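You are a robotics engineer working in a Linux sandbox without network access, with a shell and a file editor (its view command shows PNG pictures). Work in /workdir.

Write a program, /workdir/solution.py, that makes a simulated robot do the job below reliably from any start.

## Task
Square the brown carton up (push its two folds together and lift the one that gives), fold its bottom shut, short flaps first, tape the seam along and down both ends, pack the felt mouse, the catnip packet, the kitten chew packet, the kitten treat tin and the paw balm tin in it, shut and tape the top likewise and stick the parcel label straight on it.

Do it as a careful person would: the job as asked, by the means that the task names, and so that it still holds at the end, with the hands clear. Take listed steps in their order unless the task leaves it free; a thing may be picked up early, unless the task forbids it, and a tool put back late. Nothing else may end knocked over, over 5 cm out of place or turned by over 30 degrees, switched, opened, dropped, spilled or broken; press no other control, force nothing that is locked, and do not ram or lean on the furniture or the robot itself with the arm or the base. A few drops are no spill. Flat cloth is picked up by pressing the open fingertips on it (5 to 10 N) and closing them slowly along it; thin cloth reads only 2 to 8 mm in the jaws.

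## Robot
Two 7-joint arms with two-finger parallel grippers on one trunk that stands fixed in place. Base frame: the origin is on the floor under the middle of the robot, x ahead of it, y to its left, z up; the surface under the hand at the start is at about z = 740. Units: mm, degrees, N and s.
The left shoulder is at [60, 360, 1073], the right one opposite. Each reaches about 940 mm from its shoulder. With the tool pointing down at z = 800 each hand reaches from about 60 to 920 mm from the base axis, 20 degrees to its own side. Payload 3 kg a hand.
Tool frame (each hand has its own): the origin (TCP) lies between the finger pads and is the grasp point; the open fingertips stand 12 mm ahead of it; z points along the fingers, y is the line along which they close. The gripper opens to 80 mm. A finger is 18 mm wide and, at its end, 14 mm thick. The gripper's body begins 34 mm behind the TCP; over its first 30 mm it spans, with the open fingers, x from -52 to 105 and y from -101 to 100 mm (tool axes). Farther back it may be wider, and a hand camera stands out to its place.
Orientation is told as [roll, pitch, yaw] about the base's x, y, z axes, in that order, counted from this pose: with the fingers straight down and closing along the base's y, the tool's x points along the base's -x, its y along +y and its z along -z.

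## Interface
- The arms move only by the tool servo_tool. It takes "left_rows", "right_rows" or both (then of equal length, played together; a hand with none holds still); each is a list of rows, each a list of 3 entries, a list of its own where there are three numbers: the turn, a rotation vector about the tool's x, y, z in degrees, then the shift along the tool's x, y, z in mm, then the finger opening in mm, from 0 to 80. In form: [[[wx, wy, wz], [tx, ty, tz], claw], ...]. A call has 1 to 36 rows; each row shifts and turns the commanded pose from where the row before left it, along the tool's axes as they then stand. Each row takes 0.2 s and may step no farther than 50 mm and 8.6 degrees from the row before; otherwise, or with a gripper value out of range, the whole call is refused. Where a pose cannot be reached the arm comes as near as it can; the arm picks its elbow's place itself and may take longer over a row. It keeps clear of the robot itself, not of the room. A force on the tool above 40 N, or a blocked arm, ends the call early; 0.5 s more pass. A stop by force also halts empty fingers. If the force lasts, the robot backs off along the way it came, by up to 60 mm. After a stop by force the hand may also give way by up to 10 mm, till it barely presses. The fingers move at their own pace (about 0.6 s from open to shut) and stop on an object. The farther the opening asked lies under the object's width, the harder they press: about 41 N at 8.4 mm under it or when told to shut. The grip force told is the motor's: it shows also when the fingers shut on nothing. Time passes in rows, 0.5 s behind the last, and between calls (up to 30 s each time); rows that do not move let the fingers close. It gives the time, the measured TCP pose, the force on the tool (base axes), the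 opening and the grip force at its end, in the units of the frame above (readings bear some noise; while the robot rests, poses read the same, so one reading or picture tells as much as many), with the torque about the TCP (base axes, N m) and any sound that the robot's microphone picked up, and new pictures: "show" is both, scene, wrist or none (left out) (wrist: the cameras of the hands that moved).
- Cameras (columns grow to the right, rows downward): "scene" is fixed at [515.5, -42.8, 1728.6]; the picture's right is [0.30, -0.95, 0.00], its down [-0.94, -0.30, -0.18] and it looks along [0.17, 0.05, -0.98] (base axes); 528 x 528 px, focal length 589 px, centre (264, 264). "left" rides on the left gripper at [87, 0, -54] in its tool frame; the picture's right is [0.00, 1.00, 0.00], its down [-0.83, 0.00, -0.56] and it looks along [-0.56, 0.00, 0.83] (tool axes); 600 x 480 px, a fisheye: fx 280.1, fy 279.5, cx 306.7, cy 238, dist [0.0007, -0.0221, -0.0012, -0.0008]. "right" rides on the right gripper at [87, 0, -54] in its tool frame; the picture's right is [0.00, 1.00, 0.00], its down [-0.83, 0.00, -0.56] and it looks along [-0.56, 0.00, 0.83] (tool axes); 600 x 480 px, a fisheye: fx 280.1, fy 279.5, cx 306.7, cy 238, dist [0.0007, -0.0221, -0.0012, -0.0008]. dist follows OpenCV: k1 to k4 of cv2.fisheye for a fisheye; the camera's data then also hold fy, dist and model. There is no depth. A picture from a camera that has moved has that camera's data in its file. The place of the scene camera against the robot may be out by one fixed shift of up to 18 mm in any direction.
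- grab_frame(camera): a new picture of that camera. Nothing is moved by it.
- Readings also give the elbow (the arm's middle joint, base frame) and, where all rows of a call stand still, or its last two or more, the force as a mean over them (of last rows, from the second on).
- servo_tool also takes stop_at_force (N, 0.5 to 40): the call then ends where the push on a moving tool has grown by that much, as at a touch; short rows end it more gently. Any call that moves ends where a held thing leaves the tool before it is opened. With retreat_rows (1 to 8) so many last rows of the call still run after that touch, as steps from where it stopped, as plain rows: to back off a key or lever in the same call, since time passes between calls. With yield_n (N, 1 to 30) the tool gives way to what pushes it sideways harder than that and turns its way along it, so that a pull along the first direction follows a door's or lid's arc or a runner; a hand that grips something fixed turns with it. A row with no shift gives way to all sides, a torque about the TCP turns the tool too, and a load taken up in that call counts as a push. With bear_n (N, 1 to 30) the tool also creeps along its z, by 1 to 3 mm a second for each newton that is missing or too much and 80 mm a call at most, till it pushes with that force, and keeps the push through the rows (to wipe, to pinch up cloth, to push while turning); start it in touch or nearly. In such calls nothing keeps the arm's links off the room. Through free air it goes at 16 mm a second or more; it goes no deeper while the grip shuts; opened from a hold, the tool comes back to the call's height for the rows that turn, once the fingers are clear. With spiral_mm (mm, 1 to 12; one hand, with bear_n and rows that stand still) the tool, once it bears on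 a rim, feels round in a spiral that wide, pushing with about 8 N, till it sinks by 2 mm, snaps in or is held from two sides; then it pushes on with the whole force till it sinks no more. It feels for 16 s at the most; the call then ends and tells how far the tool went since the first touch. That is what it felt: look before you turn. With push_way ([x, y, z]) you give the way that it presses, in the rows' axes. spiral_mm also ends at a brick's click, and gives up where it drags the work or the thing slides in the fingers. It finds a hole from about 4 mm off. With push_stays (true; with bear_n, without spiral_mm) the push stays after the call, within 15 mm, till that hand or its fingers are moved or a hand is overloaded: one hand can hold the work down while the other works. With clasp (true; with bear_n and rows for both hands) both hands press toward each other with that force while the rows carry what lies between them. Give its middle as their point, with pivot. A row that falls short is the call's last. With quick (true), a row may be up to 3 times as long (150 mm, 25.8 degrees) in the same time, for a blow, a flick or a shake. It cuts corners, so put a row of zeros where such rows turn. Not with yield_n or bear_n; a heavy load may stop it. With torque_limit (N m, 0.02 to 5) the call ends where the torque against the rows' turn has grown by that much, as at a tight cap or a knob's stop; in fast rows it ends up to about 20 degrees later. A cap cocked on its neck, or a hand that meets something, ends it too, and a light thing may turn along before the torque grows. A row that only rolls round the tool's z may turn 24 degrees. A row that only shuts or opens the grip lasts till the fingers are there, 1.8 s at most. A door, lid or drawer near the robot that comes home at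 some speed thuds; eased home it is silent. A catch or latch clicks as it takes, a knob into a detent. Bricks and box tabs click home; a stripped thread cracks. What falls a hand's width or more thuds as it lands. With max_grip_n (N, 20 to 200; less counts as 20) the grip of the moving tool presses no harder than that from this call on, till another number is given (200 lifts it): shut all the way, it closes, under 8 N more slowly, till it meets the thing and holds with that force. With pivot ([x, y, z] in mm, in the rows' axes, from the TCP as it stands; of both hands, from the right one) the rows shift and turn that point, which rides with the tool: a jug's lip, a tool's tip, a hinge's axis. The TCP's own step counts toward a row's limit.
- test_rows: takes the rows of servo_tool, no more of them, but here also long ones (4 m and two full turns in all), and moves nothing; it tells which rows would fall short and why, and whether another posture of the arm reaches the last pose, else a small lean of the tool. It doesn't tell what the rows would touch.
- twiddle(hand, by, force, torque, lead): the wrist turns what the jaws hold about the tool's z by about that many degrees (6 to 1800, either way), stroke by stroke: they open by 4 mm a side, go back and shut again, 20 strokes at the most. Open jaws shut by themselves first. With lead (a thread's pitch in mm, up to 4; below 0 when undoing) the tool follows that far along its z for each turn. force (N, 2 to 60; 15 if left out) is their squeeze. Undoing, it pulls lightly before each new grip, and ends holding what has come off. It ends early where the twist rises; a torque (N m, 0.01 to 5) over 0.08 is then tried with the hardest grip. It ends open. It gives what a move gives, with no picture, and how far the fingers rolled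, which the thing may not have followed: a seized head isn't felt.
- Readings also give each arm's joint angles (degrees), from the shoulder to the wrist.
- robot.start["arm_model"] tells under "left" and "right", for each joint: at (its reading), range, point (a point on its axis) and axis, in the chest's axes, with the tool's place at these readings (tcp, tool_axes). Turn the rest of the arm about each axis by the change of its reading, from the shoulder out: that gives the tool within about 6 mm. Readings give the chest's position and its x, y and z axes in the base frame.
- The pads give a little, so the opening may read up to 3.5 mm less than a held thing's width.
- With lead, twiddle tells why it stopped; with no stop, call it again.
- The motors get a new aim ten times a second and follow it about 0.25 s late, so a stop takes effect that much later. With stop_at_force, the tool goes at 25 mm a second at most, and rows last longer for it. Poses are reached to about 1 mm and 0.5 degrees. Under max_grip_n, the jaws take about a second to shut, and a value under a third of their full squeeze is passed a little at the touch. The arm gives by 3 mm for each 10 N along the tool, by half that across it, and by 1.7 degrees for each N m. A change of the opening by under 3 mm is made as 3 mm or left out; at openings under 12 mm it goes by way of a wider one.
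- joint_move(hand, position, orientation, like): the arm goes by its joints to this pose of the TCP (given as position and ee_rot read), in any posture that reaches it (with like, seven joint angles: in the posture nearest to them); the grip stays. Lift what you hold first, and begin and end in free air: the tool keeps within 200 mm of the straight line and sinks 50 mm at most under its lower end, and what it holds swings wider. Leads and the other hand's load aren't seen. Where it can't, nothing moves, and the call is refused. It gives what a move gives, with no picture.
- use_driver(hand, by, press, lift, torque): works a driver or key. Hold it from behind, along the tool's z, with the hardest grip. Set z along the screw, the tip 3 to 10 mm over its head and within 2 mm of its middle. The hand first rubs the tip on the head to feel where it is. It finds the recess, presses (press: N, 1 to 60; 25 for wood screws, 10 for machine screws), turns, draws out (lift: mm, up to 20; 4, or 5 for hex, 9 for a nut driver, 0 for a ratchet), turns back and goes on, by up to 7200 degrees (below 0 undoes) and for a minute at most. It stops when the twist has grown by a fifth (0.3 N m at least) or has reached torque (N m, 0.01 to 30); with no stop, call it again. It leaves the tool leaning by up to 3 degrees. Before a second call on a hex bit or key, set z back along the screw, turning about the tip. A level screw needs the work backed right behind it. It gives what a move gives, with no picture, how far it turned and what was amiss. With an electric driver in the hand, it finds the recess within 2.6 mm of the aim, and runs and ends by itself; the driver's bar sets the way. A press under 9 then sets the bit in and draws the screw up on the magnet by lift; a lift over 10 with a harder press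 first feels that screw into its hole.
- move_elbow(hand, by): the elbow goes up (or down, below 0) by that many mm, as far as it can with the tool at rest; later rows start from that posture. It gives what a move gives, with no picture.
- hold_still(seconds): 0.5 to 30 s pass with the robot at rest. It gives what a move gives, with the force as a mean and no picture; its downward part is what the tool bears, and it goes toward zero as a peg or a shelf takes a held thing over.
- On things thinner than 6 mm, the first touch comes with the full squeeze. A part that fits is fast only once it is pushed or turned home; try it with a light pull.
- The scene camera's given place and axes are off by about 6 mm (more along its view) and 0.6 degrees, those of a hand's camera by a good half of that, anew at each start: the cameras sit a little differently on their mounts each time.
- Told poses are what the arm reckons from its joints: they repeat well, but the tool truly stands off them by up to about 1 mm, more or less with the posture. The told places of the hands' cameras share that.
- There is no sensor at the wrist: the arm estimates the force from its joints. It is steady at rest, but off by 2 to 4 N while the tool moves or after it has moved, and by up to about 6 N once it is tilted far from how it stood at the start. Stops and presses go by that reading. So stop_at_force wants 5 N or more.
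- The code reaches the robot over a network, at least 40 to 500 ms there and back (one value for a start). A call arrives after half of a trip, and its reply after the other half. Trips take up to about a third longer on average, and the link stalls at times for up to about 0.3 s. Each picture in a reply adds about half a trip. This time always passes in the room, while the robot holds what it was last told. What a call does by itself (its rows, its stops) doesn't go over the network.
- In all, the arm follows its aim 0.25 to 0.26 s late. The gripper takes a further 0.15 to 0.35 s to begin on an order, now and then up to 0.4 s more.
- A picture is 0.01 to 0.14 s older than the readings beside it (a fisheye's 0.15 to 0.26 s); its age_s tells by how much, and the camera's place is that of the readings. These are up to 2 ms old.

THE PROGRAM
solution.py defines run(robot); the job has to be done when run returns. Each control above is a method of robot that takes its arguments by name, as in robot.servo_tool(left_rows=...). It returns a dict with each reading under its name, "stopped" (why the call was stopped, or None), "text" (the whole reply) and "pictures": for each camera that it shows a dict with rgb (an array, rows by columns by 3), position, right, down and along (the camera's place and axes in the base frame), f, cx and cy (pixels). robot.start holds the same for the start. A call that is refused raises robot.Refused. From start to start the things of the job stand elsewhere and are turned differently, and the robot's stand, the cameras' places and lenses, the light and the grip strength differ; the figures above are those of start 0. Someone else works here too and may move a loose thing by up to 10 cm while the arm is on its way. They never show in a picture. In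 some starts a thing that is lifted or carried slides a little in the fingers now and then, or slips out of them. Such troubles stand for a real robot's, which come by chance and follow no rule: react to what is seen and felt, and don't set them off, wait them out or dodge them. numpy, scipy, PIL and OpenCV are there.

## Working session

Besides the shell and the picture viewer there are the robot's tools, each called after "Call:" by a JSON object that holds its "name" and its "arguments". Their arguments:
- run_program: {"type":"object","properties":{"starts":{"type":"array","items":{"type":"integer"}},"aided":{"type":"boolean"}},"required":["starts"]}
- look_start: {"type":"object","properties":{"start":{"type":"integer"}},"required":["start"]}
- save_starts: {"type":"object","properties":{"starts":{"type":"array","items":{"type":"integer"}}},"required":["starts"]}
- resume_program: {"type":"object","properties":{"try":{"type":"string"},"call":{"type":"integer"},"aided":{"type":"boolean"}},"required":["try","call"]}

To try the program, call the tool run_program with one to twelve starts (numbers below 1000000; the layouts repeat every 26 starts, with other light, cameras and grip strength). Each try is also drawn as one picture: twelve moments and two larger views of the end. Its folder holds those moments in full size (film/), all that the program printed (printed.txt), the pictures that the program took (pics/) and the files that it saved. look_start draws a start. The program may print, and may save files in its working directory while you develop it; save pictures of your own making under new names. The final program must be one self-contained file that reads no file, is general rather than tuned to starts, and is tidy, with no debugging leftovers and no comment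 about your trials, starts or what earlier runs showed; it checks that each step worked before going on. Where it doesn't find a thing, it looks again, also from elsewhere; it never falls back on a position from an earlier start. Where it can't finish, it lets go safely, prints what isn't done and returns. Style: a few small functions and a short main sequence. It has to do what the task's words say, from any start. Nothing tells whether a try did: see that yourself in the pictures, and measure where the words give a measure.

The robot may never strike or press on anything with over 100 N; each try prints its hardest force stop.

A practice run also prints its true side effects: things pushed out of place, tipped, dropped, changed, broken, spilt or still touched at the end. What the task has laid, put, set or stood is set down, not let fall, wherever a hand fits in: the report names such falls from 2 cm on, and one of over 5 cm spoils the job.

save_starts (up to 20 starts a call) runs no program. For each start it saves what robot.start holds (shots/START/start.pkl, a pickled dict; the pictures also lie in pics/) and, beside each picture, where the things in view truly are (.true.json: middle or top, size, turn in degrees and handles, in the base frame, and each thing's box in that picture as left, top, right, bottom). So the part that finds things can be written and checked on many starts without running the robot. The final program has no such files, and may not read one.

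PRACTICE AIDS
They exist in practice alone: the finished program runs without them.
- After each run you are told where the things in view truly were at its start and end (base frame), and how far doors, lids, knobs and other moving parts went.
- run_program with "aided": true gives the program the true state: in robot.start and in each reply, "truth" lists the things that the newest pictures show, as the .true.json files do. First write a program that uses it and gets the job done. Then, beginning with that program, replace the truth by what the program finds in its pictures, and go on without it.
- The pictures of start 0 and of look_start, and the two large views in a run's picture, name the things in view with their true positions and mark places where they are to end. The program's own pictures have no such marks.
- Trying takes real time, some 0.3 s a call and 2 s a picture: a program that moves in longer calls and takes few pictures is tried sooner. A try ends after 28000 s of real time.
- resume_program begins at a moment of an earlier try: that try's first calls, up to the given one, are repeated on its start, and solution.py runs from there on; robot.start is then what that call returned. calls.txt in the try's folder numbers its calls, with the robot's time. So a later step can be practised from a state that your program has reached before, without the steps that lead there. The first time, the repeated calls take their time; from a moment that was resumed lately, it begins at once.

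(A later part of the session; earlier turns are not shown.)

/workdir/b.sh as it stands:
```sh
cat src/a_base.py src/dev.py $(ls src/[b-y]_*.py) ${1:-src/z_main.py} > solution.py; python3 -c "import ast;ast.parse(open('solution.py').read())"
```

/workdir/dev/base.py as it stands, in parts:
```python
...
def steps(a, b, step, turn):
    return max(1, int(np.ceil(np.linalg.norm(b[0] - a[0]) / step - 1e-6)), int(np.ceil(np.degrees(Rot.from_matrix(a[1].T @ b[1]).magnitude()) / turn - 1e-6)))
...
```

```bash
cd /workdir && cat src/a_base.py; cat src/z_main.py
```

```text
"""Square up a flat carton, shut and tape its bottom, pack five goods, shut and tape its top and label it.

The hands' cameras find every thing. Each step checks its own result and raises Trouble if it did not work;
the hands then draw back, and the step starts anew from what they see. The main sequence is run(), at the end.
"""
import warnings
from collections import namedtuple
from contextlib import suppress
from functools import cache, partial
from types import SimpleNamespace

import cv2
import numpy as np
from scipy.ndimage import gaussian_filter1d
from scipy.spatial.transform import Rotation

warnings.filterwarnings('ignore', 'Gimbal lock')  # Any set of angles will do for a level tool.

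# Poses are 4x4 matrices; lengths are in mm, angles in degrees.
X, Y, Z = np.eye(3)
HANDS = ('left', 'right')
SHOULDER = {'left': np.array([60, 360, 1073]), 'right': np.array([60, -360, 1073])}
TABLE = 740.0
FREE = 32  # The length of a row in free air.


class Trouble(Exception):
    """A step did not work."""


def sin(a):
    return np.sin(np.radians(a))


def cos(a):
    return np.cos(np.radians(a))


def unit(v):
    return np.asarray(v, float) / np.linalg.norm(v)


def frame(point=(0, 0, 0), axes=np.eye(3)):
    pose = np.eye(4)
    pose[:3, :3], pose[:3, 3] = axes, point
    return pose


def shift(x=0.0, y=0.0, z=0.0):
    return frame((x, y, z))


def turn(axis, angle):
    return frame(axes=Rotation.from_rotvec(unit(axis) * angle, degrees=True).as_matrix())


def level(x, y, z, yaw):
    return shift(x, y, z) @ turn(Z, yaw)


def heading(pose):
    return np.degrees(np.arctan2(pose[1, 0], pose[0, 0]))


def apply(pose, points):
    return np.asarray(points, float) @ pose[:3, :3].T + pose[:3, 3]


def inverse(pose):
    return np.linalg.inv(pose)


def along(base, x=0.0, y=0.0, z=0.0):
    """A shift along the axes of `base`."""
    return frame(base[:3, :3] @ (x, y, z))


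def swing(pose):
    return Rotation.from_matrix(pose[:3, :3]).as_rotvec(degrees=True)


def between(a, b, part):
    turned = Rotation.from_rotvec(swing(inverse(a) @ b) * part, degrees=True).as_matrix()
    return frame(a[:3, 3] + (b[:3, 3] - a[:3, 3]) * part, a[:3, :3] @ turned)


def hand(point, pointing=-Z, camera=-X, touch=(0, 0, 0)):
    """The tool pose that puts the tool's own point `touch` at `point`."""
    z = unit(pointing)
    x = unit(camera - z * (z @ camera))
    return frame(point, np.column_stack([x, np.cross(z, x), z])) @ frame(-np.array(touch, float))


TIP, BACK_EDGE = (0, 0, 12), (-9, 0, 12)
DOWN = hand((0, 0, 0))


def overreach(h, pose):
    """By how much the wrist would lie too far from its shoulder for comfort. At full stretch it gets 9 mm farther."""
    arm = apply(inverse(pose), SHOULDER[h]) + 207 * Z
    return max(0, np.hypot(arm[2], np.hypot(*arm[:2]) - 88) - 710)


def to_shoulder(h, pose):
    return unit((SHOULDER[h] - pose[:3, 3]) * (1, 1, 0))


def within_reach(h, pose, stretch=0):
    for _ in range(3):
        pose = frame(1.1 * max(0, overreach(h, pose) - stretch) * to_shoulder(h, pose)) @ pose
    return pose


def way_round(h, start, goal):
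    """The poses that lead a hand to a goal with its fingers downward, turning the way round that the wrist allows."""
    stop = -55 if h == 'left' else 55
    old, new = [(heading(pose) - stop) % 360 + stop for pose in (start, goal)]
    half = level(*(start + goal)[:3, 3] / 2, (old + new) / 2) @ turn(X, 180)
    return [half, goal] if abs(new - old) > 150 else [goal]


def row_count(start, goal, step, angle):
    change = inverse(start) @ goal
    return int(max(np.linalg.norm(change[:3, 3]) / step, np.linalg.norm(swing(change)) / angle) - 1e-6) + 1


def servo_row(start, goal):
    change = inverse(start[0]) @ goal[0]
    return [swing(change).tolist(), change[:3, 3].tolist(), float(goal[1])]


class Arms:
    """Moves the hands along poses and keeps the newest readings."""

    def __init__(self, robot):
        self.robot, self.last = robot, dict(robot.start)
        self.claw = {h: min(80.0, self.last[h + '_width']) for h in HANDS}
        self.aim = {h: self.pose(h) for h in HANDS}
        self.camera_offset = {h: np.zeros(3) for h in HANDS}
        self.heard = ''  # DEV

    def pose(self, h):
        axes = Rotation.from_euler('xyz', self.last[h + '_ee_rot'], degrees=True).as_matrix()
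        return frame(self.last[h + '_position'], axes) @ DOWN

    def force(self, h):
        return np.array(self.last[h + '_wrist_force'])

    def width(self, h):
        return self.last[h + '_width']

    def holds(self, h):
        return self.width(h) > self.claw[h] + 1.5

    def call(self, control, **arguments):
        try:
            reply = getattr(self.robot, control)(**arguments)
        except self.robot.Refused as why:
            raise Trouble('the robot refused a move: %s' % why)
        self.last.update(reply)
        self.heard += ''.join(line for line in reply['text'].split('\n') if line.startswith('heard'))  # DEV
        note(self, reply)  # DEV
        return reply

    def move(self, step=FREE, angle=8, feel=None, grip=None, **ways):
        """Lead each named hand through its list of poses, or of (pose, opening), in step with the other.

        With `feel` the move ends at a touch of that force, and True tells so."""
        ways = {h: way if isinstance(way, list) else [way] for h, way in ways.items()}
        track = {h: [(self.aim[h], self.claw[h])] for h in ways}
        for i in range(max(map(len, ways.values()))):
            goal = {h: way[min(i, len(way) - 1)] for h, way in ways.items()}
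            goal = {h: g if isinstance(g, tuple) else (g, track[h][-1][1]) for h, g in goal.items()}
            count = max(row_count(track[h][-1][0], goal[h][0], step, angle) for h in ways)
            for h in ways:
                start = track[h][-1][0]
                track[h] += [(between(start, goal[h][0], (k + 1) / count), goal[h][1]) for k in range(count)]
        options = {name: value for name, value in (('stop_at_force', feel), ('max_grip_n', grip)) if value}
        for first in range(0, len(track[next(iter(ways))]) - 1, 36):
            for h in ways:
                part = track[h][first:first + 37]
                options[h + '_rows'] = list(map(servo_row, part, part[1:]))
                self.aim[h], self.claw[h] = part[-1]
            reply = self.call('servo_tool', **options)
            if reply['stopped'] or 'short by' in reply['text']:
                self.aim.update({h: self.pose(h) for h in (HANDS if reply['stopped'] else ways)})
                if feel and reply['stopped']:
                    return True
                raise Trouble(reply['stopped'] or 'a pose was out of reach')
        return False

    def go(self, step=FREE, **ways):
        """Move through free air; there the readings tell where the hands are really aimed."""
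        self.move(step, **ways)
        for h in ways:
            self.aim[h] = frame(self.pose(h)[:3, 3], between(self.aim[h], self.pose(h), 0.5)[:3, :3])

    def travel(self, h, pose, opening=None, step=FREE):
        opening = self.claw[h] if opening is None else opening
        self.go(step, **{h: [(p, opening) for p in way_round(h, self.aim[h], pose)]})

    def nudge(self, step=FREE, **offsets):
        self.move(step, **{h: frame(offset) @ self.aim[h] for h, offset in offsets.items()})

    def touch(self, h, reach, press=0.0):
        """Sink slowly by `reach` at the most, till the hand meets something, and then by `press` more."""
        if not self.move(1.5, feel=5, **{h: shift(z=-reach) @ self.aim[h]}):
            raise Trouble('the hand met nothing where it should have')
        if press:
            self.nudge(2, **{h: -press * Z})

    def jaws(self, h, opening, grip=None):
        """Open or shut a hand, wait for the fingers to come to rest and tell how far apart they are."""
        for _ in range(5):
            before = self.width(h)
            self.move(grip=grip, **{h: (self.aim[h], opening)})
            if abs(self.width(h) - before) < 0.5 or abs(self.width(h) - opening) < 0.7:
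                break
        return self.width(h)

    def jump(self, h, pose, posture):
        """Go through free air by the joints, into the posture nearest to the given one."""
        angles = Rotation.from_matrix((pose @ DOWN)[:3, :3]).as_euler('xyz', degrees=True)
        self.call('joint_move', hand=h, position=pose[:3, 3].tolist(), orientation=angles.tolist(), like=list(posture))
        self.aim[h] = self.pose(h)


def survey(arms, work):
    """Calibrate the cameras, and find the label, the tape gun and what else stands about."""
    arms.go(**{h: (frame((*arms.aim[h][:2, 3], 1060), arms.aim[h][:3, :3]), 80) for h in HANDS})
    first = {h: calibrate(arms, h) for h in HANDS}
    arms.go(left=OVER_FEEDER, right=OVER_GUN)
    for h in HANDS:
        arms.camera_offset[h] = max(first[h], calibrate(arms, h), key=lambda found: found[1])[0]
    print('  cal', arms.camera_offset)  # DEV
    work.label, work.gun = see_label(arms), see_gun(arms)
    view = look(arms, 'left')
    goods = [spot_good(view, good, work.label) for good in GOODS]
    work.blocks = [goods_board(work.label), gun_board(work.gun)] + things_about(goods, work.label)


def raise_hand(arms, h):
    back = arms.aim[h] @ shift(z=-50 * (not arms.holds(h)))
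    with suppress(Trouble):
        arms.go(20, **{h: [back, within_reach(h, shift(z=max(0, 1080 - back[2, 3])) @ back)]})


def let_go(arms, work, h):
    for _ in range(2):
        if h == 'right' and has_gun(arms):
            raise_hand(arms, h)
            with suppress(Trouble):
                put_gun_back(arms, work.gun)
    if arms.holds(h):
        arms.move(5, feel=6, **{h: shift(z=TABLE + 14 - arms.aim[h][2, 3]) @ arms.aim[h]})
    if arms.holds(h) or arms.claw[h] < 1:
        arms.jaws(h, min(80, arms.width(h) + 14))


def draw_back(arms, work):
    """Take the load off the hands, set down what they hold and bring them up to either side."""
    arms.aim = {h: arms.pose(h) for h in HANDS}
    with suppress(Trouble):
        arms.nudge(3, **{h: 12 * unit(arms.force(h)) if np.linalg.norm(arms.force(h)) > 5 else 0 * Z for h in HANDS})
    if has_gun(arms):  # The tape tears off while the other hand still holds the carton.
        off_seam = max(0, 160 + (inverse(PLACE) @ arms.aim['right'])[1, 3])
        for pose in (arms.aim['right'] @ shift(z=-off_seam), GUN_ASIDE):
            with suppress(Trouble):
                arms.go(15, right=pose)
    for h in sorted(HANDS, key=lambda h: (arms.holds(h), -arms.aim[h][2, 3])):
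        for _ in range(2):
            with suppress(Trouble):
                let_go(arms, work, h)
        raise_hand(arms, h)
        with suppress(Trouble):
            arms.jump(h, hand((600, 380 if h == 'left' else -380, 1100)), POSTURE['down'])


def insist(arms, work, name, step):
    """Do a step; after a mishap the hands draw back and it starts anew from what they then see."""
    for _ in range(7):
        checkpoint(arms, work, name)  # DEV
        try:
            step(arms, work)
            return True
        except Trouble as why:
            fail(arms, why)  # DEV
            print('While trying to %s: %s.' % (name, why))
            draw_back(arms, work)
            if any(map(arms.holds, HANDS)):
                break
    return False


def run(robot):
    arms, work = Arms(robot), SimpleNamespace(touched=set(), tried=[])
    steps = [('look round', survey),
             ('square the carton up', square_up),
             ('stand it bottom up', stand_bottom_up),
             ('shut and tape its bottom', shut_and_tape),
             ('lay it over', lay_on_end_wall),
             ('stand it upright', stand_upright),
             *[('pack the ' + good.name, partial(pack, good)) for good in GOODS],
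             ('shut and tape its top', shut_and_tape),
             ('stick the label on', label_box)]
    while steps and insist(arms, work, *steps[0]):
        steps.pop(0)
    if steps:
        print('Not done: %s.' % ', '.join(name for name, _ in steps))
    else:
        draw_back(arms, work)
        print('The parcel is done.')
```

```bash
cd /workdir
python3 - <<'E'
s=open('src/z_main.py').read()
s=s.replace('range(7)','range(1)').replace("    while steps and insist","    steps = steps[:4]\n    while steps and insist")
open('t_y.py','w').write(s)
E
sh b.sh t_y.py; cat src/dev.py; grep -n "roller" runs/128_start109/log.txt | sed -n 1,60p | cut -c1-220
```

```text
import pickle, warnings, sys, traceback, builtins
warnings.simplefilter('ignore')
np.set_printoptions(precision=1, suppress=True, linewidth=200)
TIGHT = {}; COUNT = [0]; SAVED = [0]; QUALITY = [0]; FITS = []; SEEN = {'truth': {}, 'pics': {}, 'poses': {}}
LOG = open('log.txt', 'w')
def print(*a, loud=False):
    builtins.print(*a, file=LOG, flush=True)
    if loud or str(a[0]).startswith(('Not done', 'The parcel')): builtins.print(*a)
def note(a, rep):
    COUNT[0] += 1
    if rep.get('pictures'):
        SEEN['truth'].update({e['name']: e for e in rep.get('truth', [])})
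        for h, p in rep['pictures'].items(): SEEN['pics'][h] = dict(p, rgb=cv2.imencode('.png', p['rgb'])[1]); SEEN['poses'][h] = a.pose(h) if h in HANDS else None
    for h in HANDS:
        q = np.array(a.last[h + '_joint angles']); m = np.minimum(q - (-164, -99, -164, 6, -164, -33, -209), (164, 99, 164, 174, 164, 179, 119) - q)
        key = (h, m.argmin()) if m.min() < 8 else None
        if key and key != TIGHT.get(h): print('   #%d tight %s' % (COUNT[0], h), q.round().astype(int), [f.name for f in traceback.extract_stack() if f.name not in ('call', 'move', 'go', 'note', 'nudge', 'to')][-1])
        TIGHT[h] = key
    e = a.last['left_elbow']
    if e[1] > 610 and e[2] < 1260: print('   #%d low elbow' % COUNT[0], e)
    for l in rep.get('text', '').split('\n'):
        if l.strip() and not l.startswith(('clock', 'left_', 'right_', 'chest', 'stops so far', 'left joints', 'right joints', 'hardest press', 'heard: rip', 'taken')) and '.png' not in l and 'as much as was asked' not in l: print('   #%d NOTE' % COUNT[0], l[:200])
def show(a, tag='', hs=HANDS, q=False):
    print(tag, '#%d t=%.0f' % (COUNT[0], a.last['clock']), *['%s%s F%s w%.0f%s' % (h[0], a.pose(h)[:3, 3], a.force(h), a.width(h), ' q%s' % np.round(a.last[h + '_joint angles']).astype(int) if q else '') for h in hs])
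def tbox(T):
    c = T['brown carton']; yaw = (c['yaw'] + 90) % 180 - 90; F = level(*c['centre'], yaw)
    W = {k.split()[2]: apply(inverse(F), e['centre']) for k, e in T.items() if k.endswith('wall')}
    if 'back' in W: sk = np.degrees(np.arcsin(W['back'][0] / 170))
    elif W: w = next(iter(W.values())); sk = np.degrees(np.arcsin((w[0] - np.sign(w[0]) * 111.8) / 85))
    else: sk = 0
    return np.array([*apply(F, (85 * sin(sk), 85 * cos(sk) + 1.8, 0))[:2], yaw, sk])
def tflaps(T):
    return ' '.join('%s%d' % (''.join(w[0] for w in k.split()[2:4]), e['now']) for k, e in sorted(T.items()) if k.endswith('flap') and 'now' in e)
def report(a, name, found):
    T = SEEN['truth']; SAVED[0] += 1; err = ''
    if hasattr(found, 'top'): found = found.top
    if found is not None and np.ndim(found) == 2: found = np.array(spot(found))
    try:
        if name == 'carton': err = '%s %s' % (found[:4] - tbox(T), tflaps(T))
        elif name == 'lying carton': c = T['brown carton']; err = found[:3] - (*c['centre'][:2], c['yaw'] + 90)
        elif name == 'carton on its end': err = left_flap_tip(on_end_wall(*found), found[3], found[2])[:3, 3] + 43.3 * X - T['brown carton back top flap']['centre']
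        elif name == 'tape gun': g = T['blue tape gun']; err = (level(*found[:2], 0, found[2]) @ shift(-141.5, 50.5))[:2, 3] - g['centre'][:2]
        elif name.startswith('label'): err = found[:2] - T['parcel label']['centre'][:2]
        elif name in T: err = found[:2] - T[name]['centre'][:2]
    except Exception: pass
    print('SEE %d #%d t=%.0f %s %s q%.2f err %s' % (SAVED[0], COUNT[0], a.last['clock'], name, found, QUALITY[0], err), *(sorted(FITS, key=lambda f: -f[4])[:2] if name.endswith(('tin', 'packet')) else ()), 'tilt %d' % T[name]['tilt'] if T.get(name, {}).get('tilt') else ''); FITS.clear()
    pickle.dump(dict(SEEN, tag=name, found=found, offset=a.camera_offset, width={h: a.width(h) for h in HANDS}), open('v%03d_%s.pkl' % (SAVED[0], name.split()[-1]), 'wb'))
    LAST[0] = T; QUALITY[0] = 0
    for k in SEEN: SEEN[k] = {}
LAST = [{}]
def packed(a, box):
    print('   packed', *['%s%s y%d t%d' % (g.name.split()[-2], apply(inverse(box), LAST[0][g.name]['centre']).round(), LAST[0][g.name]['yaw'], LAST[0][g.name].get('tilt', 0)) for g in GOODS if g.name in LAST[0] and LAST[0][g.name]['centre'][1] < 50])
def fail(a, why):
    print('FAILED #%d t=%.0f' % (COUNT[0], a.last['clock']), str(why)[:90], '|', ' < '.join('%s:%d' % (f.name, f.lineno) for f in traceback.extract_tb(why.__traceback__)[:0:-1]), loud=True)
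    show(a, 'end', q=True)
    for cam in HANDS + ('scene',): a.call('grab_frame', camera=cam)
    report(a, 'failed', None)
def peek(a, tag, cams=('scene',)):
    for c in cams: a.call('grab_frame', camera=c)
    T = SEEN['truth']
    if 'brown carton' not in T: return report(a, tag, None)
    box = tbox(T); L = T.get('parcel label')
    print('peek', tag, box, L and (apply(inverse(level(*box[:2], 834.3, box[2])), L['centre']), L['yaw'] - box[2] + 90, L.get('tilt')), *['%s F%s w%.1f' % (h[0], a.force(h), a.width(h)) for h in HANDS], loud=tag == 'labelled')
    report(a, tag, None)
def checkpoint(a, work, name):
    state = {k: tuple(v) if isinstance(v, tuple) else v for k, v in vars(work).items()}
    pickle.dump((name, state, a.camera_offset, a.claw), open('ck%d.pkl' % COUNT[0], 'wb')); print('STEP #%d t=%.0f %s' % (COUNT[0], a.last['clock'], name))
42:  roller [131.6 -38.  -46. ] [ 0.2 -0.7  0.8] F [-1.4  1.2 -4.4] [-0.12, -0.18, 0.04] w 22.0  [-15  56  20  68  74  69 107]
43:  roller [131.6 -38.  -46. ] [ 0.2 -0.7  0.9] F [-1.4  1.2 -4.3] [-0.13, -0.18, 0.04] w 22.0  [-15  56  20  68  74  69 107]
44:  roller [129.1 -37.5 -46. ] [ 0.4 -0.5  0.7] F [-0.9  0.4 -4.6] [-0.13, -0.06, 0.03] w 22.0  [-15  55  20  69  74  68 107]
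45:  roller [126.6 -37.  -46. ] [ 0.5 -1.2  1.2] F [-0.6 -0.4 -4.3] [-0.09, 0.0, 0.22] w 22.0  [-15  54  20  70  74  68 106]
46:  roller [124.1 -36.5 -46. ] [ 1.9 -0.9 -0.5] F [ 2.5 -1.  -3.9] [-0.22, -0.34, 0.13] w 22.0  [-15  54  20  71  75  68 106]
47:  roller [122. -36. -46.] [ 3.7 -1.1 -1.3] F [ 4.1 -2.1 -3.6] [-0.29, -0.54, 0.13] w 22.0  rip [-15  54  20  71  75  68 105]
48:  roller [121.7 -29.  -46. ] [ 3.9 -1.7 -1.7] F [ 2.4 -1.  -4.8] [-0.27, -0.44, -0.08] w 22.0  [-15  53  20  72  75  68 106]
49:  roller [121.6 -22.  -46. ] [ 4.  -1.5 -1.9] F [ 2.1 -1.8 -5.6] [-0.3, -0.59, 0.03] w 22.0  [-15  52  20  72  75  68 106]
50:  roller [121.6 -15.  -46. ] [ 4.  -1.8 -1.2] F [ 2.2 -1.5 -5. ] [-0.4, -0.62, 0.04] w 22.0  rip [-15  52  20  72  75  68 106]
51:  roller [121.5  -9.  -46. ] [ 4.  -1.4 -1.3] F [ 1.8 -1.6 -5.8] [-0.35, -0.56, -0.06] w 22.0  [-15  51  20  72  74  68 107]
52:  roller [107.6  17.   -5. ] [ 0.8 -1.7  0.9] F [-0.1 -1.5 -3.6] [-0.14, 0.12, 0.13] w 22.0  rip [-19  18  26 107  88  57  64]
53:  roller [103.6  11.    0. ] [ 0.1 -2.4  1.8] F [-0.6 -0.4  0.1] [0.07, 0.11, -0.05] w 22.0  [-19  15  27 112  91  56  57]
54:  roller [103.6   8.9   0. ] [ 0.1 -2.2  3.7] F [-0.2 -0.5  4.4] [0.07, 0.17, -0.05] w 22.0  [-19  15  27 111  91  56  57]
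55:  roller [103.6   8.4   0. ] [ 0.  -2.2  4.2] F [-0.4 -0.5  4.7] [0.08, 0.18, -0.06] w 22.0  [-19  15  27 111  91  56  57]
56:  roller [70.   8.2  0. ] [ 0.8 -2.3  4.2] F [ 1.2 -0.9  6.4] [-0.07, 0.3, 0.2] w 22.0  rip [-19  10  28 117  94  56  55]
57:  roller [64.  15.3  0. ] [ 0.5 -0.9  0.2] F [-0.8  0.1 -4.7] [-0.12, 0.08, 0.14] w 22.0  rip [-19   9  28 119  95  56  55]
61:  roller [56.   8.3  0. ] [ 0.1 -0.6  4.1] F [ 1.1 -0.3  4.5] [-0.12, 0.21, 0.02] w 22.0  [-19  16  26 111  91  56  57]
62:  roller [32.   8.1  0. ] [ 0.6 -0.8  4.5] F [ 1.1 -0.4  2.7] [-0.06, 0.3, 0.23] w 22.0  rip [-19  12  27 115  93  56  55]
63:  roller [-10.    7.8   0. ] [ 0.2 -1.7  4.5] F [ 1.7 -1.8  4.4] [-0.06, 0.35, 0.27] w 22.0  rip [-19   6  28 123  98  57  53]
64:  roller [-60.    7.8   0. ] [ 0.7 -1.7  5. ] F [ 2.1 -1.1  7. ] [-0.27, 0.36, 0.34] w 22.0  rip, rip [-17  -2  29 131 103  57  52]
65:  roller [-107.6    8.3    0. ] [-0.1 -1.1  3.9] F [-0.1  0.3  3.7] [-0.01, 0.34, 0.04] w 22.0  rip [-15  -9  30 138 108  58  51]
66:  roller [-135.6  -14.    52. ] [ 0.9 -1.9  1.8] F [-0.5  0.1 -3.2] [-0.16, 0.41, 0.02] w 22.0  [ -7 -34  52 164 155  56 -12]
68:  roller [-131.6  -15.    52. ] [-0.3 -0.7  0.4] F [-3.   0.8 -3. ] [-0.25, 0.41, -0.18] w 22.0  [ -8 -33  52 164 155  56 -13]
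69:  roller [-131.6  -15.    52. ] [-0.7 -0.6 -0.1] F [-2.8  0.7 -3.2] [-0.21, 0.41, -0.12] w 22.0  [ -8 -33  52 164 155  56 -13]
70:  roller [-129.1  -15.5   52. ] [-0.6 -0.2 -0.1] F [-2.7  1.1 -3.3] [-0.26, 0.38, -0.14] w 22.0  [ -8 -33  52 164 154  56 -14]
71:  roller [-126.6  -16.    52. ] [-0.9 -0.6 -0.7] F [-2.6  2.5 -2.6] [-0.27, 0.56, -0.25] w 22.0  [ -9 -32  52 164 154  57 -14]
72:  roller [-124.1  -16.5   52. ] [-3.  -0.3 -1. ] F [-6.1  3.8 -1.5] [-0.14, 0.83, -0.39] w 22.0  rip [ -9 -32  52 163 154  57 -13]
73:  roller [-122.9  -17.    52. ] [-3.3 -0.4 -1. ] F [-6.9  3.9 -1.6] [-0.11, 0.88, -0.4] w 22.0  [ -9 -32  52 163 154  57 -14]
74:  roller [-122.2  -24.    52. ] [-3.2 -0.  -0.9] F [-6.4  3.1 -0.9] [-0.03, 0.84, -0.25] w 22.0  rip [-10 -30  52 163 154  58 -15]
75:  roller [-121.3  -31.    52. ] [-3.6 -0.  -1.5] F [-5.   2.8  0.1] [-0.01, 1.0, -0.2] w 22.0  [-11 -29  53 163 155  58 -16]
76:  roller [-120.8  -38.    52. ] [-3.7 -0.  -1.1] F [-5.7  2.8 -0.9] [0.06, 1.03, -0.13] w 22.0  rip [-12 -27  54 163 155  59 -18]
77:  roller [-120.3  -42.    52. ] [-3.6 -0.1 -1. ] F [-6.2  2.3  0. ] [-0.13, 1.03, -0.14] w 22.0  [-12 -26  54 163 155  60 -19]
78:   #156 tight right [ -1 -50  19 169 111  59  38] lead_roller
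80:  roller [-161.6   35.    24.  -105. ] [-0.2 -0.8  0.2] F [-1.4  0.9 -4.9] [-0.07, 0.33, -0.07] w 22.0  snap [ -1 -50  19 169 111  59  38]
184:  roller [131.6 -38.  -46. ] [-0.6  0.4 -0.2] F [-0.5 -0.4 -3.4] [-0.17, 0.17, 0.08] w 22.0  [-12  68  19  57  71  70 105]
185:  roller [131.6 -38.  -46. ] [-0.6  0.1 -0.2] F [-0.4 -0.4 -3.3] [-0.17, 0.18, 0.1] w 22.0  [-12  68  19  57  71  70 105]
186:  roller [129.1 -37.5 -46. ] [ 0.   0.2 -0.1] F [ 0.   0.1 -2.9] [-0.27, 0.06, 0.08] w 22.0  [-12  68  19  58  71  70 105]
187:  roller [126.6 -37.  -46. ] [ 0.1 -0.1  0.3] F [-0.3  1.  -3.4] [-0.2, 0.05, -0.07] w 22.0  [-12  67  20  60  72  70 104]
188:  roller [124.1 -36.5 -46. ] [ 1.5 -0.2 -1.3] F [ 2.1  0.8 -3.7] [-0.25, -0.21, 0.11] w 22.0  [-12  66  20  61  72  70 104]
189:  roller [122.4 -36.  -46. ] [ 3.1 -0.5 -2. ] F [ 3.4 -0.4 -4.5] [-0.28, -0.4, 0.08] w 22.0  rip [-13  66  20  61  72  70 103]
190:  roller [122.3 -29.  -46. ] [ 2.7 -1.4 -2. ] F [ 2.7  0.1 -5.3] [-0.24, -0.46, 0.15] w 22.0  [-13  65  20  62  72  70 103]
191:  roller [121.8 -22.  -46. ] [ 3.1 -1.  -2.7] F [ 3.5 -0.2 -6.5] [-0.2, -0.55, 0.12] w 22.0  [-13  64  20  63  72  70 103]
192:  roller [121.7 -15.  -46. ] [ 3.1 -1.1 -3. ] F [ 3.3 -1.1 -5.8] [-0.24, -0.49, 0.15] w 22.0  [-13  63  20  63  72  70 104]
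193:  roller [121.7  -9.  -46. ] [ 3.  -1.5 -3. ] F [ 3.6 -1.2 -5.8] [-0.24, -0.51, 0.02] w 22.0  rip [-13  62  20  64  72  70 104]
194:  roller [107.6  17.   -5. ] [-0.   0.6  0. ] F [ 0.1  0.6 -4.5] [-0.07, 0.22, 0.07] w 22.0  rip [-20  28  28 106  87  56  55]
195:  roller [103.6  11.    0. ] [-0.1  0.1  1.4] F [ 0.  -0.2  0.3] [-0.05, 0.32, 0.09] w 22.0  [-20  25  29 110  90  55  48]
196:  roller [103.6   8.8   0. ] [-0.1  0.   3.5] F [ 0.4 -0.3  5.8] [-0.07, 0.41, 0.09] w 22.0  [-20  25  29 110  90  55  48]
197:  roller [103.6   8.4   0. ] [-0.1  0.   3.9] F [ 0.4 -0.3  5.6] [-0.08, 0.41, 0.08] w 22.0  [-20  25  29 110  90  55  48]
198:  roller [70.   8.2  0. ] [0.2 0.  4.2] F [ 1.9 -1.2 10.1] [-0.27, 0.63, 0.21] w 22.0  rip [-21  20  30 117  94  55  45]
199:  roller [64.  15.8  0. ] [-0.7  0.5  0. ] F [-0.6  0.7 -5.5] [-0.06, 0.19, 0.07] w 22.0  [-21  19  31 118  95  56  45]
203:  roller [56.   8.8  0. ] [ 0.5 -0.5  3.8] F [0.8 0.6 4.4] [-0.04, 0.45, 0.07] w 22.0  rip [-20  25  29 110  90  55  48]
204:  roller [32.   8.5  0. ] [ 0.2 -0.4  3.8] F [0.8 0.5 6.7] [-0.12, 0.48, 0.07] w 22.0  rip [-20  22  30 115  93  55  46]
205:  roller [-10.    8.5   0. ] [ 1.1 -1.4  4. ] F [0.1 0.6 4.7] [-0.04, 0.37, -0.05] w 22.0  rip [-21  16  31 122  98  56  43]
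206:  roller [-60.    8.3   0. ] [ 1.  -1.   4.2] F [ 0.2 -0.6  5.3] [0.16, 0.47, 0.0] w 22.0  rip, rip [-20   9  33 131 103  57  40]
207:  roller [-107.6    8.2    0. ] [ 0.6 -0.2  3.9] F [ 0.6 -0.7  6.1] [-0.04, 0.46, 0.12] w 22.0  rip [-19   2  34 138 109  58  38]
208:  roller [-135.6  -14.    52. ] [ 0.4 -0.8  0.8] F [-1.2  1.  -2. ] [-0.21, 0.54, -0.04] w 22.0  [-12 -11  50 165 154  65 -35]
210:  roller [-131.6  -15.    52. ] [-0.7  0.1  0.1] F [-2.9  1.4 -2. ] [-0.26, 0.64, -0.14] w 22.0  [-12 -10  50 164 153  66 -36]
211:  roller [-131.6  -15.    52. ] [-0.6 -0.  -0. ] F [-2.7  1.6 -2. ] [-0.26, 0.64, -0.13] w 22.0  [-12 -10  50 164 153  66 -36]
212:  roller [-129.1  -15.5   52. ] [-0.6 -0.1 -0.5] F [-1.6  2.  -2.3] [-0.26, 0.61, -0.17] w 22.0  [-13  -9  50 164 153  66 -36]
213:  roller [-126.6  -16.    52. ] [-0.4 -0.1 -0.7] F [-3.   1.9 -2.4] [-0.29, 0.56, -0.31] w 22.0  [-13  -8  50 164 152  66 -36]
```

Call:
{"name": "run_program", "arguments": {"starts": [1018,1019,1020], "aided": true}}

```text
start 1018: the program ran to its end; ended at 366 s after 164 calls; force stops 0; side effects: none; picture: runs/130_start1018/film.png
truly, at the start (base frame, mm): brown carton middle [627.0, -23.0, 742.0], turned -56.0 degrees; felt mouse middle [661.0, 173.0, 762.0], turned 0.0 degrees; brown carton inside top [594.0, -45.0, 828.0], turned -56.0 degrees; catnip packet middle [836.0, 313.0, 766.0], turned -88.0 degrees; kitten chew packet middle [752.0, 315.0, 767.0], turned -93.0 degrees; kitten treat tin middle [836.0, 193.0, 771.0], turned -90.0 degrees; paw balm tin middle [756.0, 215.0, 764.0], turned -90.0 degrees; parcel label middle [583.0, 297.0, 825.0], turned -90.0 degrees; brown carton back bottom flap middle [647.0, -214.0, 752.0], turned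 to 0.0 degrees (shut 90.0, open 0.0); brown carton front bottom flap middle [553.0, -73.0, 742.0], turned to 0.0 degrees (shut 90.0, open 0.0); brown carton left bottom flap middle [542.0, -50.0, 749.0], turned to 0.0 degrees (shut 90.0, open 0.0); brown carton back wall middle [721.0, -165.0, 752.0], turned to 178.0 degrees (shut 90.0, open 0.0); brown carton right bottom flap middle [665.0, -233.0, 745.0], turned to -0.0 degrees (shut 90.0, open 0.0); brown carton left wall middle [613.0, -2.0, 749.0], turned to 2.0 degrees (shut 90.0, open 0.0); label feeder middle [609.0, 297.0, 787.0], turned -90.0 degrees; brown carton back top flap middle [795.0, -115.0, 752.0], turned to 0.0 degrees (shut 90.0, open 0.0)
truly, at the end (base frame, mm): brown carton middle [597.0, -215.0, 871.0], turned -18.0 degrees; felt mouse middle [661.0, 173.0, 762.0], turned 0.0 degrees; brown carton inside top [625.0, -132.0, 911.0], turned -18.0 degrees; catnip packet middle [836.0, 313.0, 766.0], turned -88.0 degrees; kitten chew packet middle [752.0, 315.0, 767.0], turned -93.0 degrees; kitten treat tin middle [836.0, 193.0, 771.0], turned -90.0 degrees; paw balm tin middle [756.0, 215.0, 764.0], turned -90.0 degrees; parcel label middle [583.0, 297.0, 825.0], turned -90.0 degrees; brown carton front bottom flap middle [611.0, -174.0, 917.0], turned to 90.3 degrees (shut 90.0, open 0.0); brown carton right bottom flap middle [694.0, -154.0, 913.0], turned to 90.0 degrees (shut 90.0, open 0.0); label feeder middle [609.0, 297.0, 787.0], turned -90.0 degrees; brown carton left bottom flap middle [562.0, -113.0, 913.0], turned to 90.0 degrees (shut 90.0, open 0.0); blue tape gun middle [666.0, -444.0, 779.0], turned 9.0 degrees; brown carton right wall middle [734.0, -169.0, 871.0], turned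 to 87.7 degrees (shut 90.0, open 0.0); brown carton back bottom flap middle [645.0, -93.0, 917.0], turned to 90.3 degrees (shut 90.0, open 0.0); brown carton front top flap middle [598.0, -214.0, 783.0], turned to 0.6 degrees (shut 90.0, open 0.0)
truly, parts that move: brown carton back bottom flap turns from 90 (shut) to 0 (open) degrees: 0 at the start, -34.9 to 90.3 on the way, 90.3 at the end; brown carton front bottom flap turns from 90 (shut) to 0 (open) degrees: 0 at the start, -1.5 to 90.3 on the way, 90.3 at the end; brown carton left bottom flap turns from 90 (shut) to 0 (open) degrees: 0 at the start, 0 to 92.4 on the way, 90 at the end; brown carton back wall turns from 90 (shut) to 0 (open) degrees: 178 at the start, 45 to 178 on the way, 92.3 at the end; brown carton right bottom flap turns from 90 (shut) to 0 (open) degrees: -0 at the start, -0 to 92.2 on the way, 90 at the end; brown carton left wall turns from 90 (shut) to 0 (open) degrees: 2 at the start, 2 to 135 on the way, 87.7 at the end; brown carton back top flap turns from 90 (shut) to 0 (open) degrees: 0 at the start, -0.1 to 1.7 on the way, 0.7 at the end; brown carton left top flap turns from 90 (shut) to 0 (open) degrees: 0 at the start, 0 to 0 on the way, 0 at the end
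FAILED #156 t=345 there is no tape on the near end | shut_and_tape:1222
Not done: shut and tape its bottom.

start 1019: the program ran to its end; ended at 369 s after 177 calls; force stops 0; side effects: none; picture: runs/130_start1019/film.png
truly, at the start (base frame, mm): brown carton middle [714.0, -48.0, 742.0], turned -81.0 degrees; felt mouse middle [717.0, 126.0, 762.0], turned 0.0 degrees; brown carton inside top [675.0, -54.0, 828.0], turned -81.0 degrees; catnip packet middle [892.0, 266.0, 766.0], turned -88.0 degrees; kitten chew packet middle [808.0, 268.0, 767.0], turned -93.0 degrees; kitten treat tin middle [892.0, 146.0, 771.0], turned -90.0 degrees; paw balm tin middle [812.0, 168.0, 764.0], turned -90.0 degrees; parcel label middle [639.0, 250.0, 825.0], turned -90.0 degrees; label feeder middle [665.0, 250.0, 787.0], turned -90.0 degrees; brown carton back bottom flap middle [652.0, -229.0, 752.0], turned to 0.0 degrees (shut 90.0, open 0.0); brown carton front bottom flap middle [626.0, -61.0, 742.0], turned to 0.0 degrees (shut 90.0, open 0.0); brown carton left bottom flap middle [626.0, -36.0, 749.0], turned to 0.0 degrees (shut 90.0, open 0.0); brown carton back wall middle [740.0, -216.0, 752.0], turned to 178.0 degrees (shut 90.0, open 0.0); brown carton right bottom flap middle [660.0, -254.0, 745.0], turned to -0.0 degrees (shut 90.0, open 0.0); brown carton left wall middle [710.0, -23.0, 749.0], turned to 2.0 degrees (shut 90.0, open 0.0); brown carton right wall middle [744.0, -241.0, 745.0], turned to 2.0 degrees (shut 90.0, open 0.0)
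truly, at the end (base frame, mm): brown carton middle [597.0, -223.0, 871.0], turned -19.0 degrees; felt mouse middle [717.0, 126.0, 762.0], turned 0.0 degrees; brown carton inside top [625.0, -140.0, 911.0], turned -19.0 degrees; catnip packet middle [892.0, 266.0, 766.0], turned -88.0 degrees; kitten chew packet middle [808.0, 268.0, 767.0], turned -93.0 degrees; kitten treat tin middle [892.0, 146.0, 771.0], turned -90.0 degrees; paw balm tin middle [812.0, 168.0, 764.0], turned -90.0 degrees; parcel label middle [639.0, 250.0, 825.0], turned -90.0 degrees; brown carton front bottom flap middle [611.0, -182.0, 917.0], turned to 90.2 degrees (shut 90.0, open 0.0); brown carton right bottom flap middle [694.0, -162.0, 913.0], turned to 90.0 degrees (shut 90.0, open 0.0); brown carton left bottom flap middle [563.0, -121.0, 913.0], turned to 90.0 degrees (shut 90.0, open 0.0); brown carton right wall middle [734.0, -178.0, 871.0], turned to 87.7 degrees (shut 90.0, open 0.0); brown carton back bottom flap middle [646.0, -101.0, 917.0], turned to 90.2 degrees (shut 90.0, open 0.0); label feeder middle [665.0, 250.0, 787.0], turned -90.0 degrees; brown carton front top flap middle [597.0, -222.0, 783.0], turned to 1.0 degrees (shut 90.0, open 0.0); blue tape gun middle [717.0, -453.0, 779.0], turned -10.0 degrees
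truly, parts that move: brown carton back bottom flap turns from 90 (shut) to 0 (open) degrees: 0 at the start, -35.2 to 90.3 on the way, 90.2 at the end; brown carton front bottom flap turns from 90 (shut) to 0 (open) degrees: 0 at the start, -1.5 to 90.3 on the way, 90.2 at the end; brown carton left bottom flap turns from 90 (shut) to 0 (open) degrees: 0 at the start, 0 to 91.5 on the way, 90 at the end; brown carton back wall turns from 90 (shut) to 0 (open) degrees: 178 at the start, 45 to 178 on the way, 92.3 at the end; brown carton right bottom flap turns from 90 (shut) to 0 (open) degrees: -0 at the start, -0 to 91.7 on the way, 90 at the end; brown carton left wall turns from 90 (shut) to 0 (open) degrees: 2 at the start, 2 to 135 on the way, 87.7 at the end; brown carton right wall turns from 90 (shut) to 0 (open) degrees: 2 at the start, 2 to 135 on the way, 87.7 at the end; brown carton back top flap turns from 90 (shut) to 0 (open) degrees: 0 at the start, 0 to 1.3 on the way, 0.5 at the end
FAILED #169 t=352 there is no tape on the near end | shut_and_tape:1222
Not done: shut and tape its bottom.

start 1020: the program ran to its end; ended at 340 s after 171 calls; force stops 0; side effects: none; picture: runs/130_start1020/film.png
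truly, at the start (base frame, mm): brown carton middle [720.0, 2.0, 742.0], turned -105.0 degrees; felt mouse middle [661.0, 173.0, 762.0], turned 0.0 degrees; brown carton inside top [681.0, 12.0, 828.0], turned -105.0 degrees; catnip packet middle [836.0, 313.0, 766.0], turned -88.0 degrees; kitten chew packet middle [752.0, 315.0, 767.0], turned -93.0 degrees; kitten treat tin middle [836.0, 193.0, 771.0], turned -90.0 degrees; paw balm tin middle [756.0, 215.0, 764.0], turned -90.0 degrees; parcel label middle [583.0, 297.0, 825.0], turned -90.0 degrees; label feeder middle [609.0, 297.0, 787.0], turned -90.0 degrees; brown carton back bottom flap middle [589.0, -139.0, 752.0], turned to 0.0 degrees (shut 90.0, open 0.0); brown carton right bottom flap middle [587.0, -164.0, 745.0], turned to -0.0 degrees (shut 90.0, open 0.0); goods board middle [700.0, 255.0, 745.0], turned -90.0 degrees; brown carton back wall middle [675.0, -162.0, 752.0], turned to 178.0 degrees (shut 90.0, open 0.0); brown carton front bottom flap middle [634.0, 25.0, 742.0], turned to 0.0 degrees (shut 90.0, open 0.0); brown carton right wall middle [668.0, -186.0, 745.0], turned to 2.0 degrees (shut 90.0, open 0.0); brown carton left bottom flap middle [644.0, 49.0, 749.0], turned to 0.0 degrees (shut 90.0, open 0.0)
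truly, at the end (base frame, mm): brown carton middle [598.0, -218.0, 871.0], turned -18.0 degrees; felt mouse middle [661.0, 173.0, 762.0], turned 0.0 degrees; brown carton inside top [626.0, -135.0, 911.0], turned -18.0 degrees; catnip packet middle [836.0, 313.0, 766.0], turned -88.0 degrees; kitten chew packet middle [752.0, 315.0, 767.0], turned -93.0 degrees; kitten treat tin middle [836.0, 193.0, 771.0], turned -90.0 degrees; paw balm tin middle [756.0, 215.0, 764.0], turned -90.0 degrees; parcel label middle [583.0, 297.0, 825.0], turned -90.0 degrees; brown carton front bottom flap middle [612.0, -177.0, 917.0], turned to 90.2 degrees (shut 90.0, open 0.0); brown carton right bottom flap middle [695.0, -157.0, 913.0], turned to 89.9 degrees (shut 90.0, open 0.0); label feeder middle [609.0, 297.0, 787.0], turned -90.0 degrees; brown carton left bottom flap middle [563.0, -116.0, 913.0], turned to 89.9 degrees (shut 90.0, open 0.0); blue tape gun middle [653.0, -382.0, 779.0], turned 3.0 degrees; brown carton right wall middle [735.0, -172.0, 871.0], turned to 87.7 degrees (shut 90.0, open 0.0); brown carton back bottom flap middle [646.0, -96.0, 917.0], turned to 90.2 degrees (shut 90.0, open 0.0); brown carton front top flap middle [599.0, -217.0, 783.0], turned to 0.6 degrees (shut 90.0, open 0.0)
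truly, parts that move: brown carton back bottom flap turns from 90 (shut) to 0 (open) degrees: 0 at the start, -35.4 to 90.3 on the way, 90.2 at the end; brown carton right bottom flap turns from 90 (shut) to 0 (open) degrees: -0 at the start, -0 to 91.3 on the way, 89.9 at the end; brown carton back wall turns from 90 (shut) to 0 (open) degrees: 178 at the start, 45 to 178 on the way, 92.3 at the end; brown carton front bottom flap turns from 90 (shut) to 0 (open) degrees: 0 at the start, -1.5 to 90.3 on the way, 90.2 at the end; brown carton right wall turns from 90 (shut) to 0 (open) degrees: 2 at the start, 2 to 135 on the way, 87.7 at the end; brown carton left bottom flap turns from 90 (shut) to 0 (open) degrees: 0 at the start, 0 to 91.5 on the way, 89.9 at the end; brown carton right top flap turns from 90 (shut) to 0 (open) degrees: -0 at the start, -0 to -0 on the way, -0 at the end; brown carton back top flap turns from 90 (shut) to 0 (open) degrees: 0 at the start, 0 to 1.9 on the way, 1.1 at the end
FAILED #163 t=323 there is no tape on the near end | shut_and_tape:1222
Not done: shut and tape its bottom.
```

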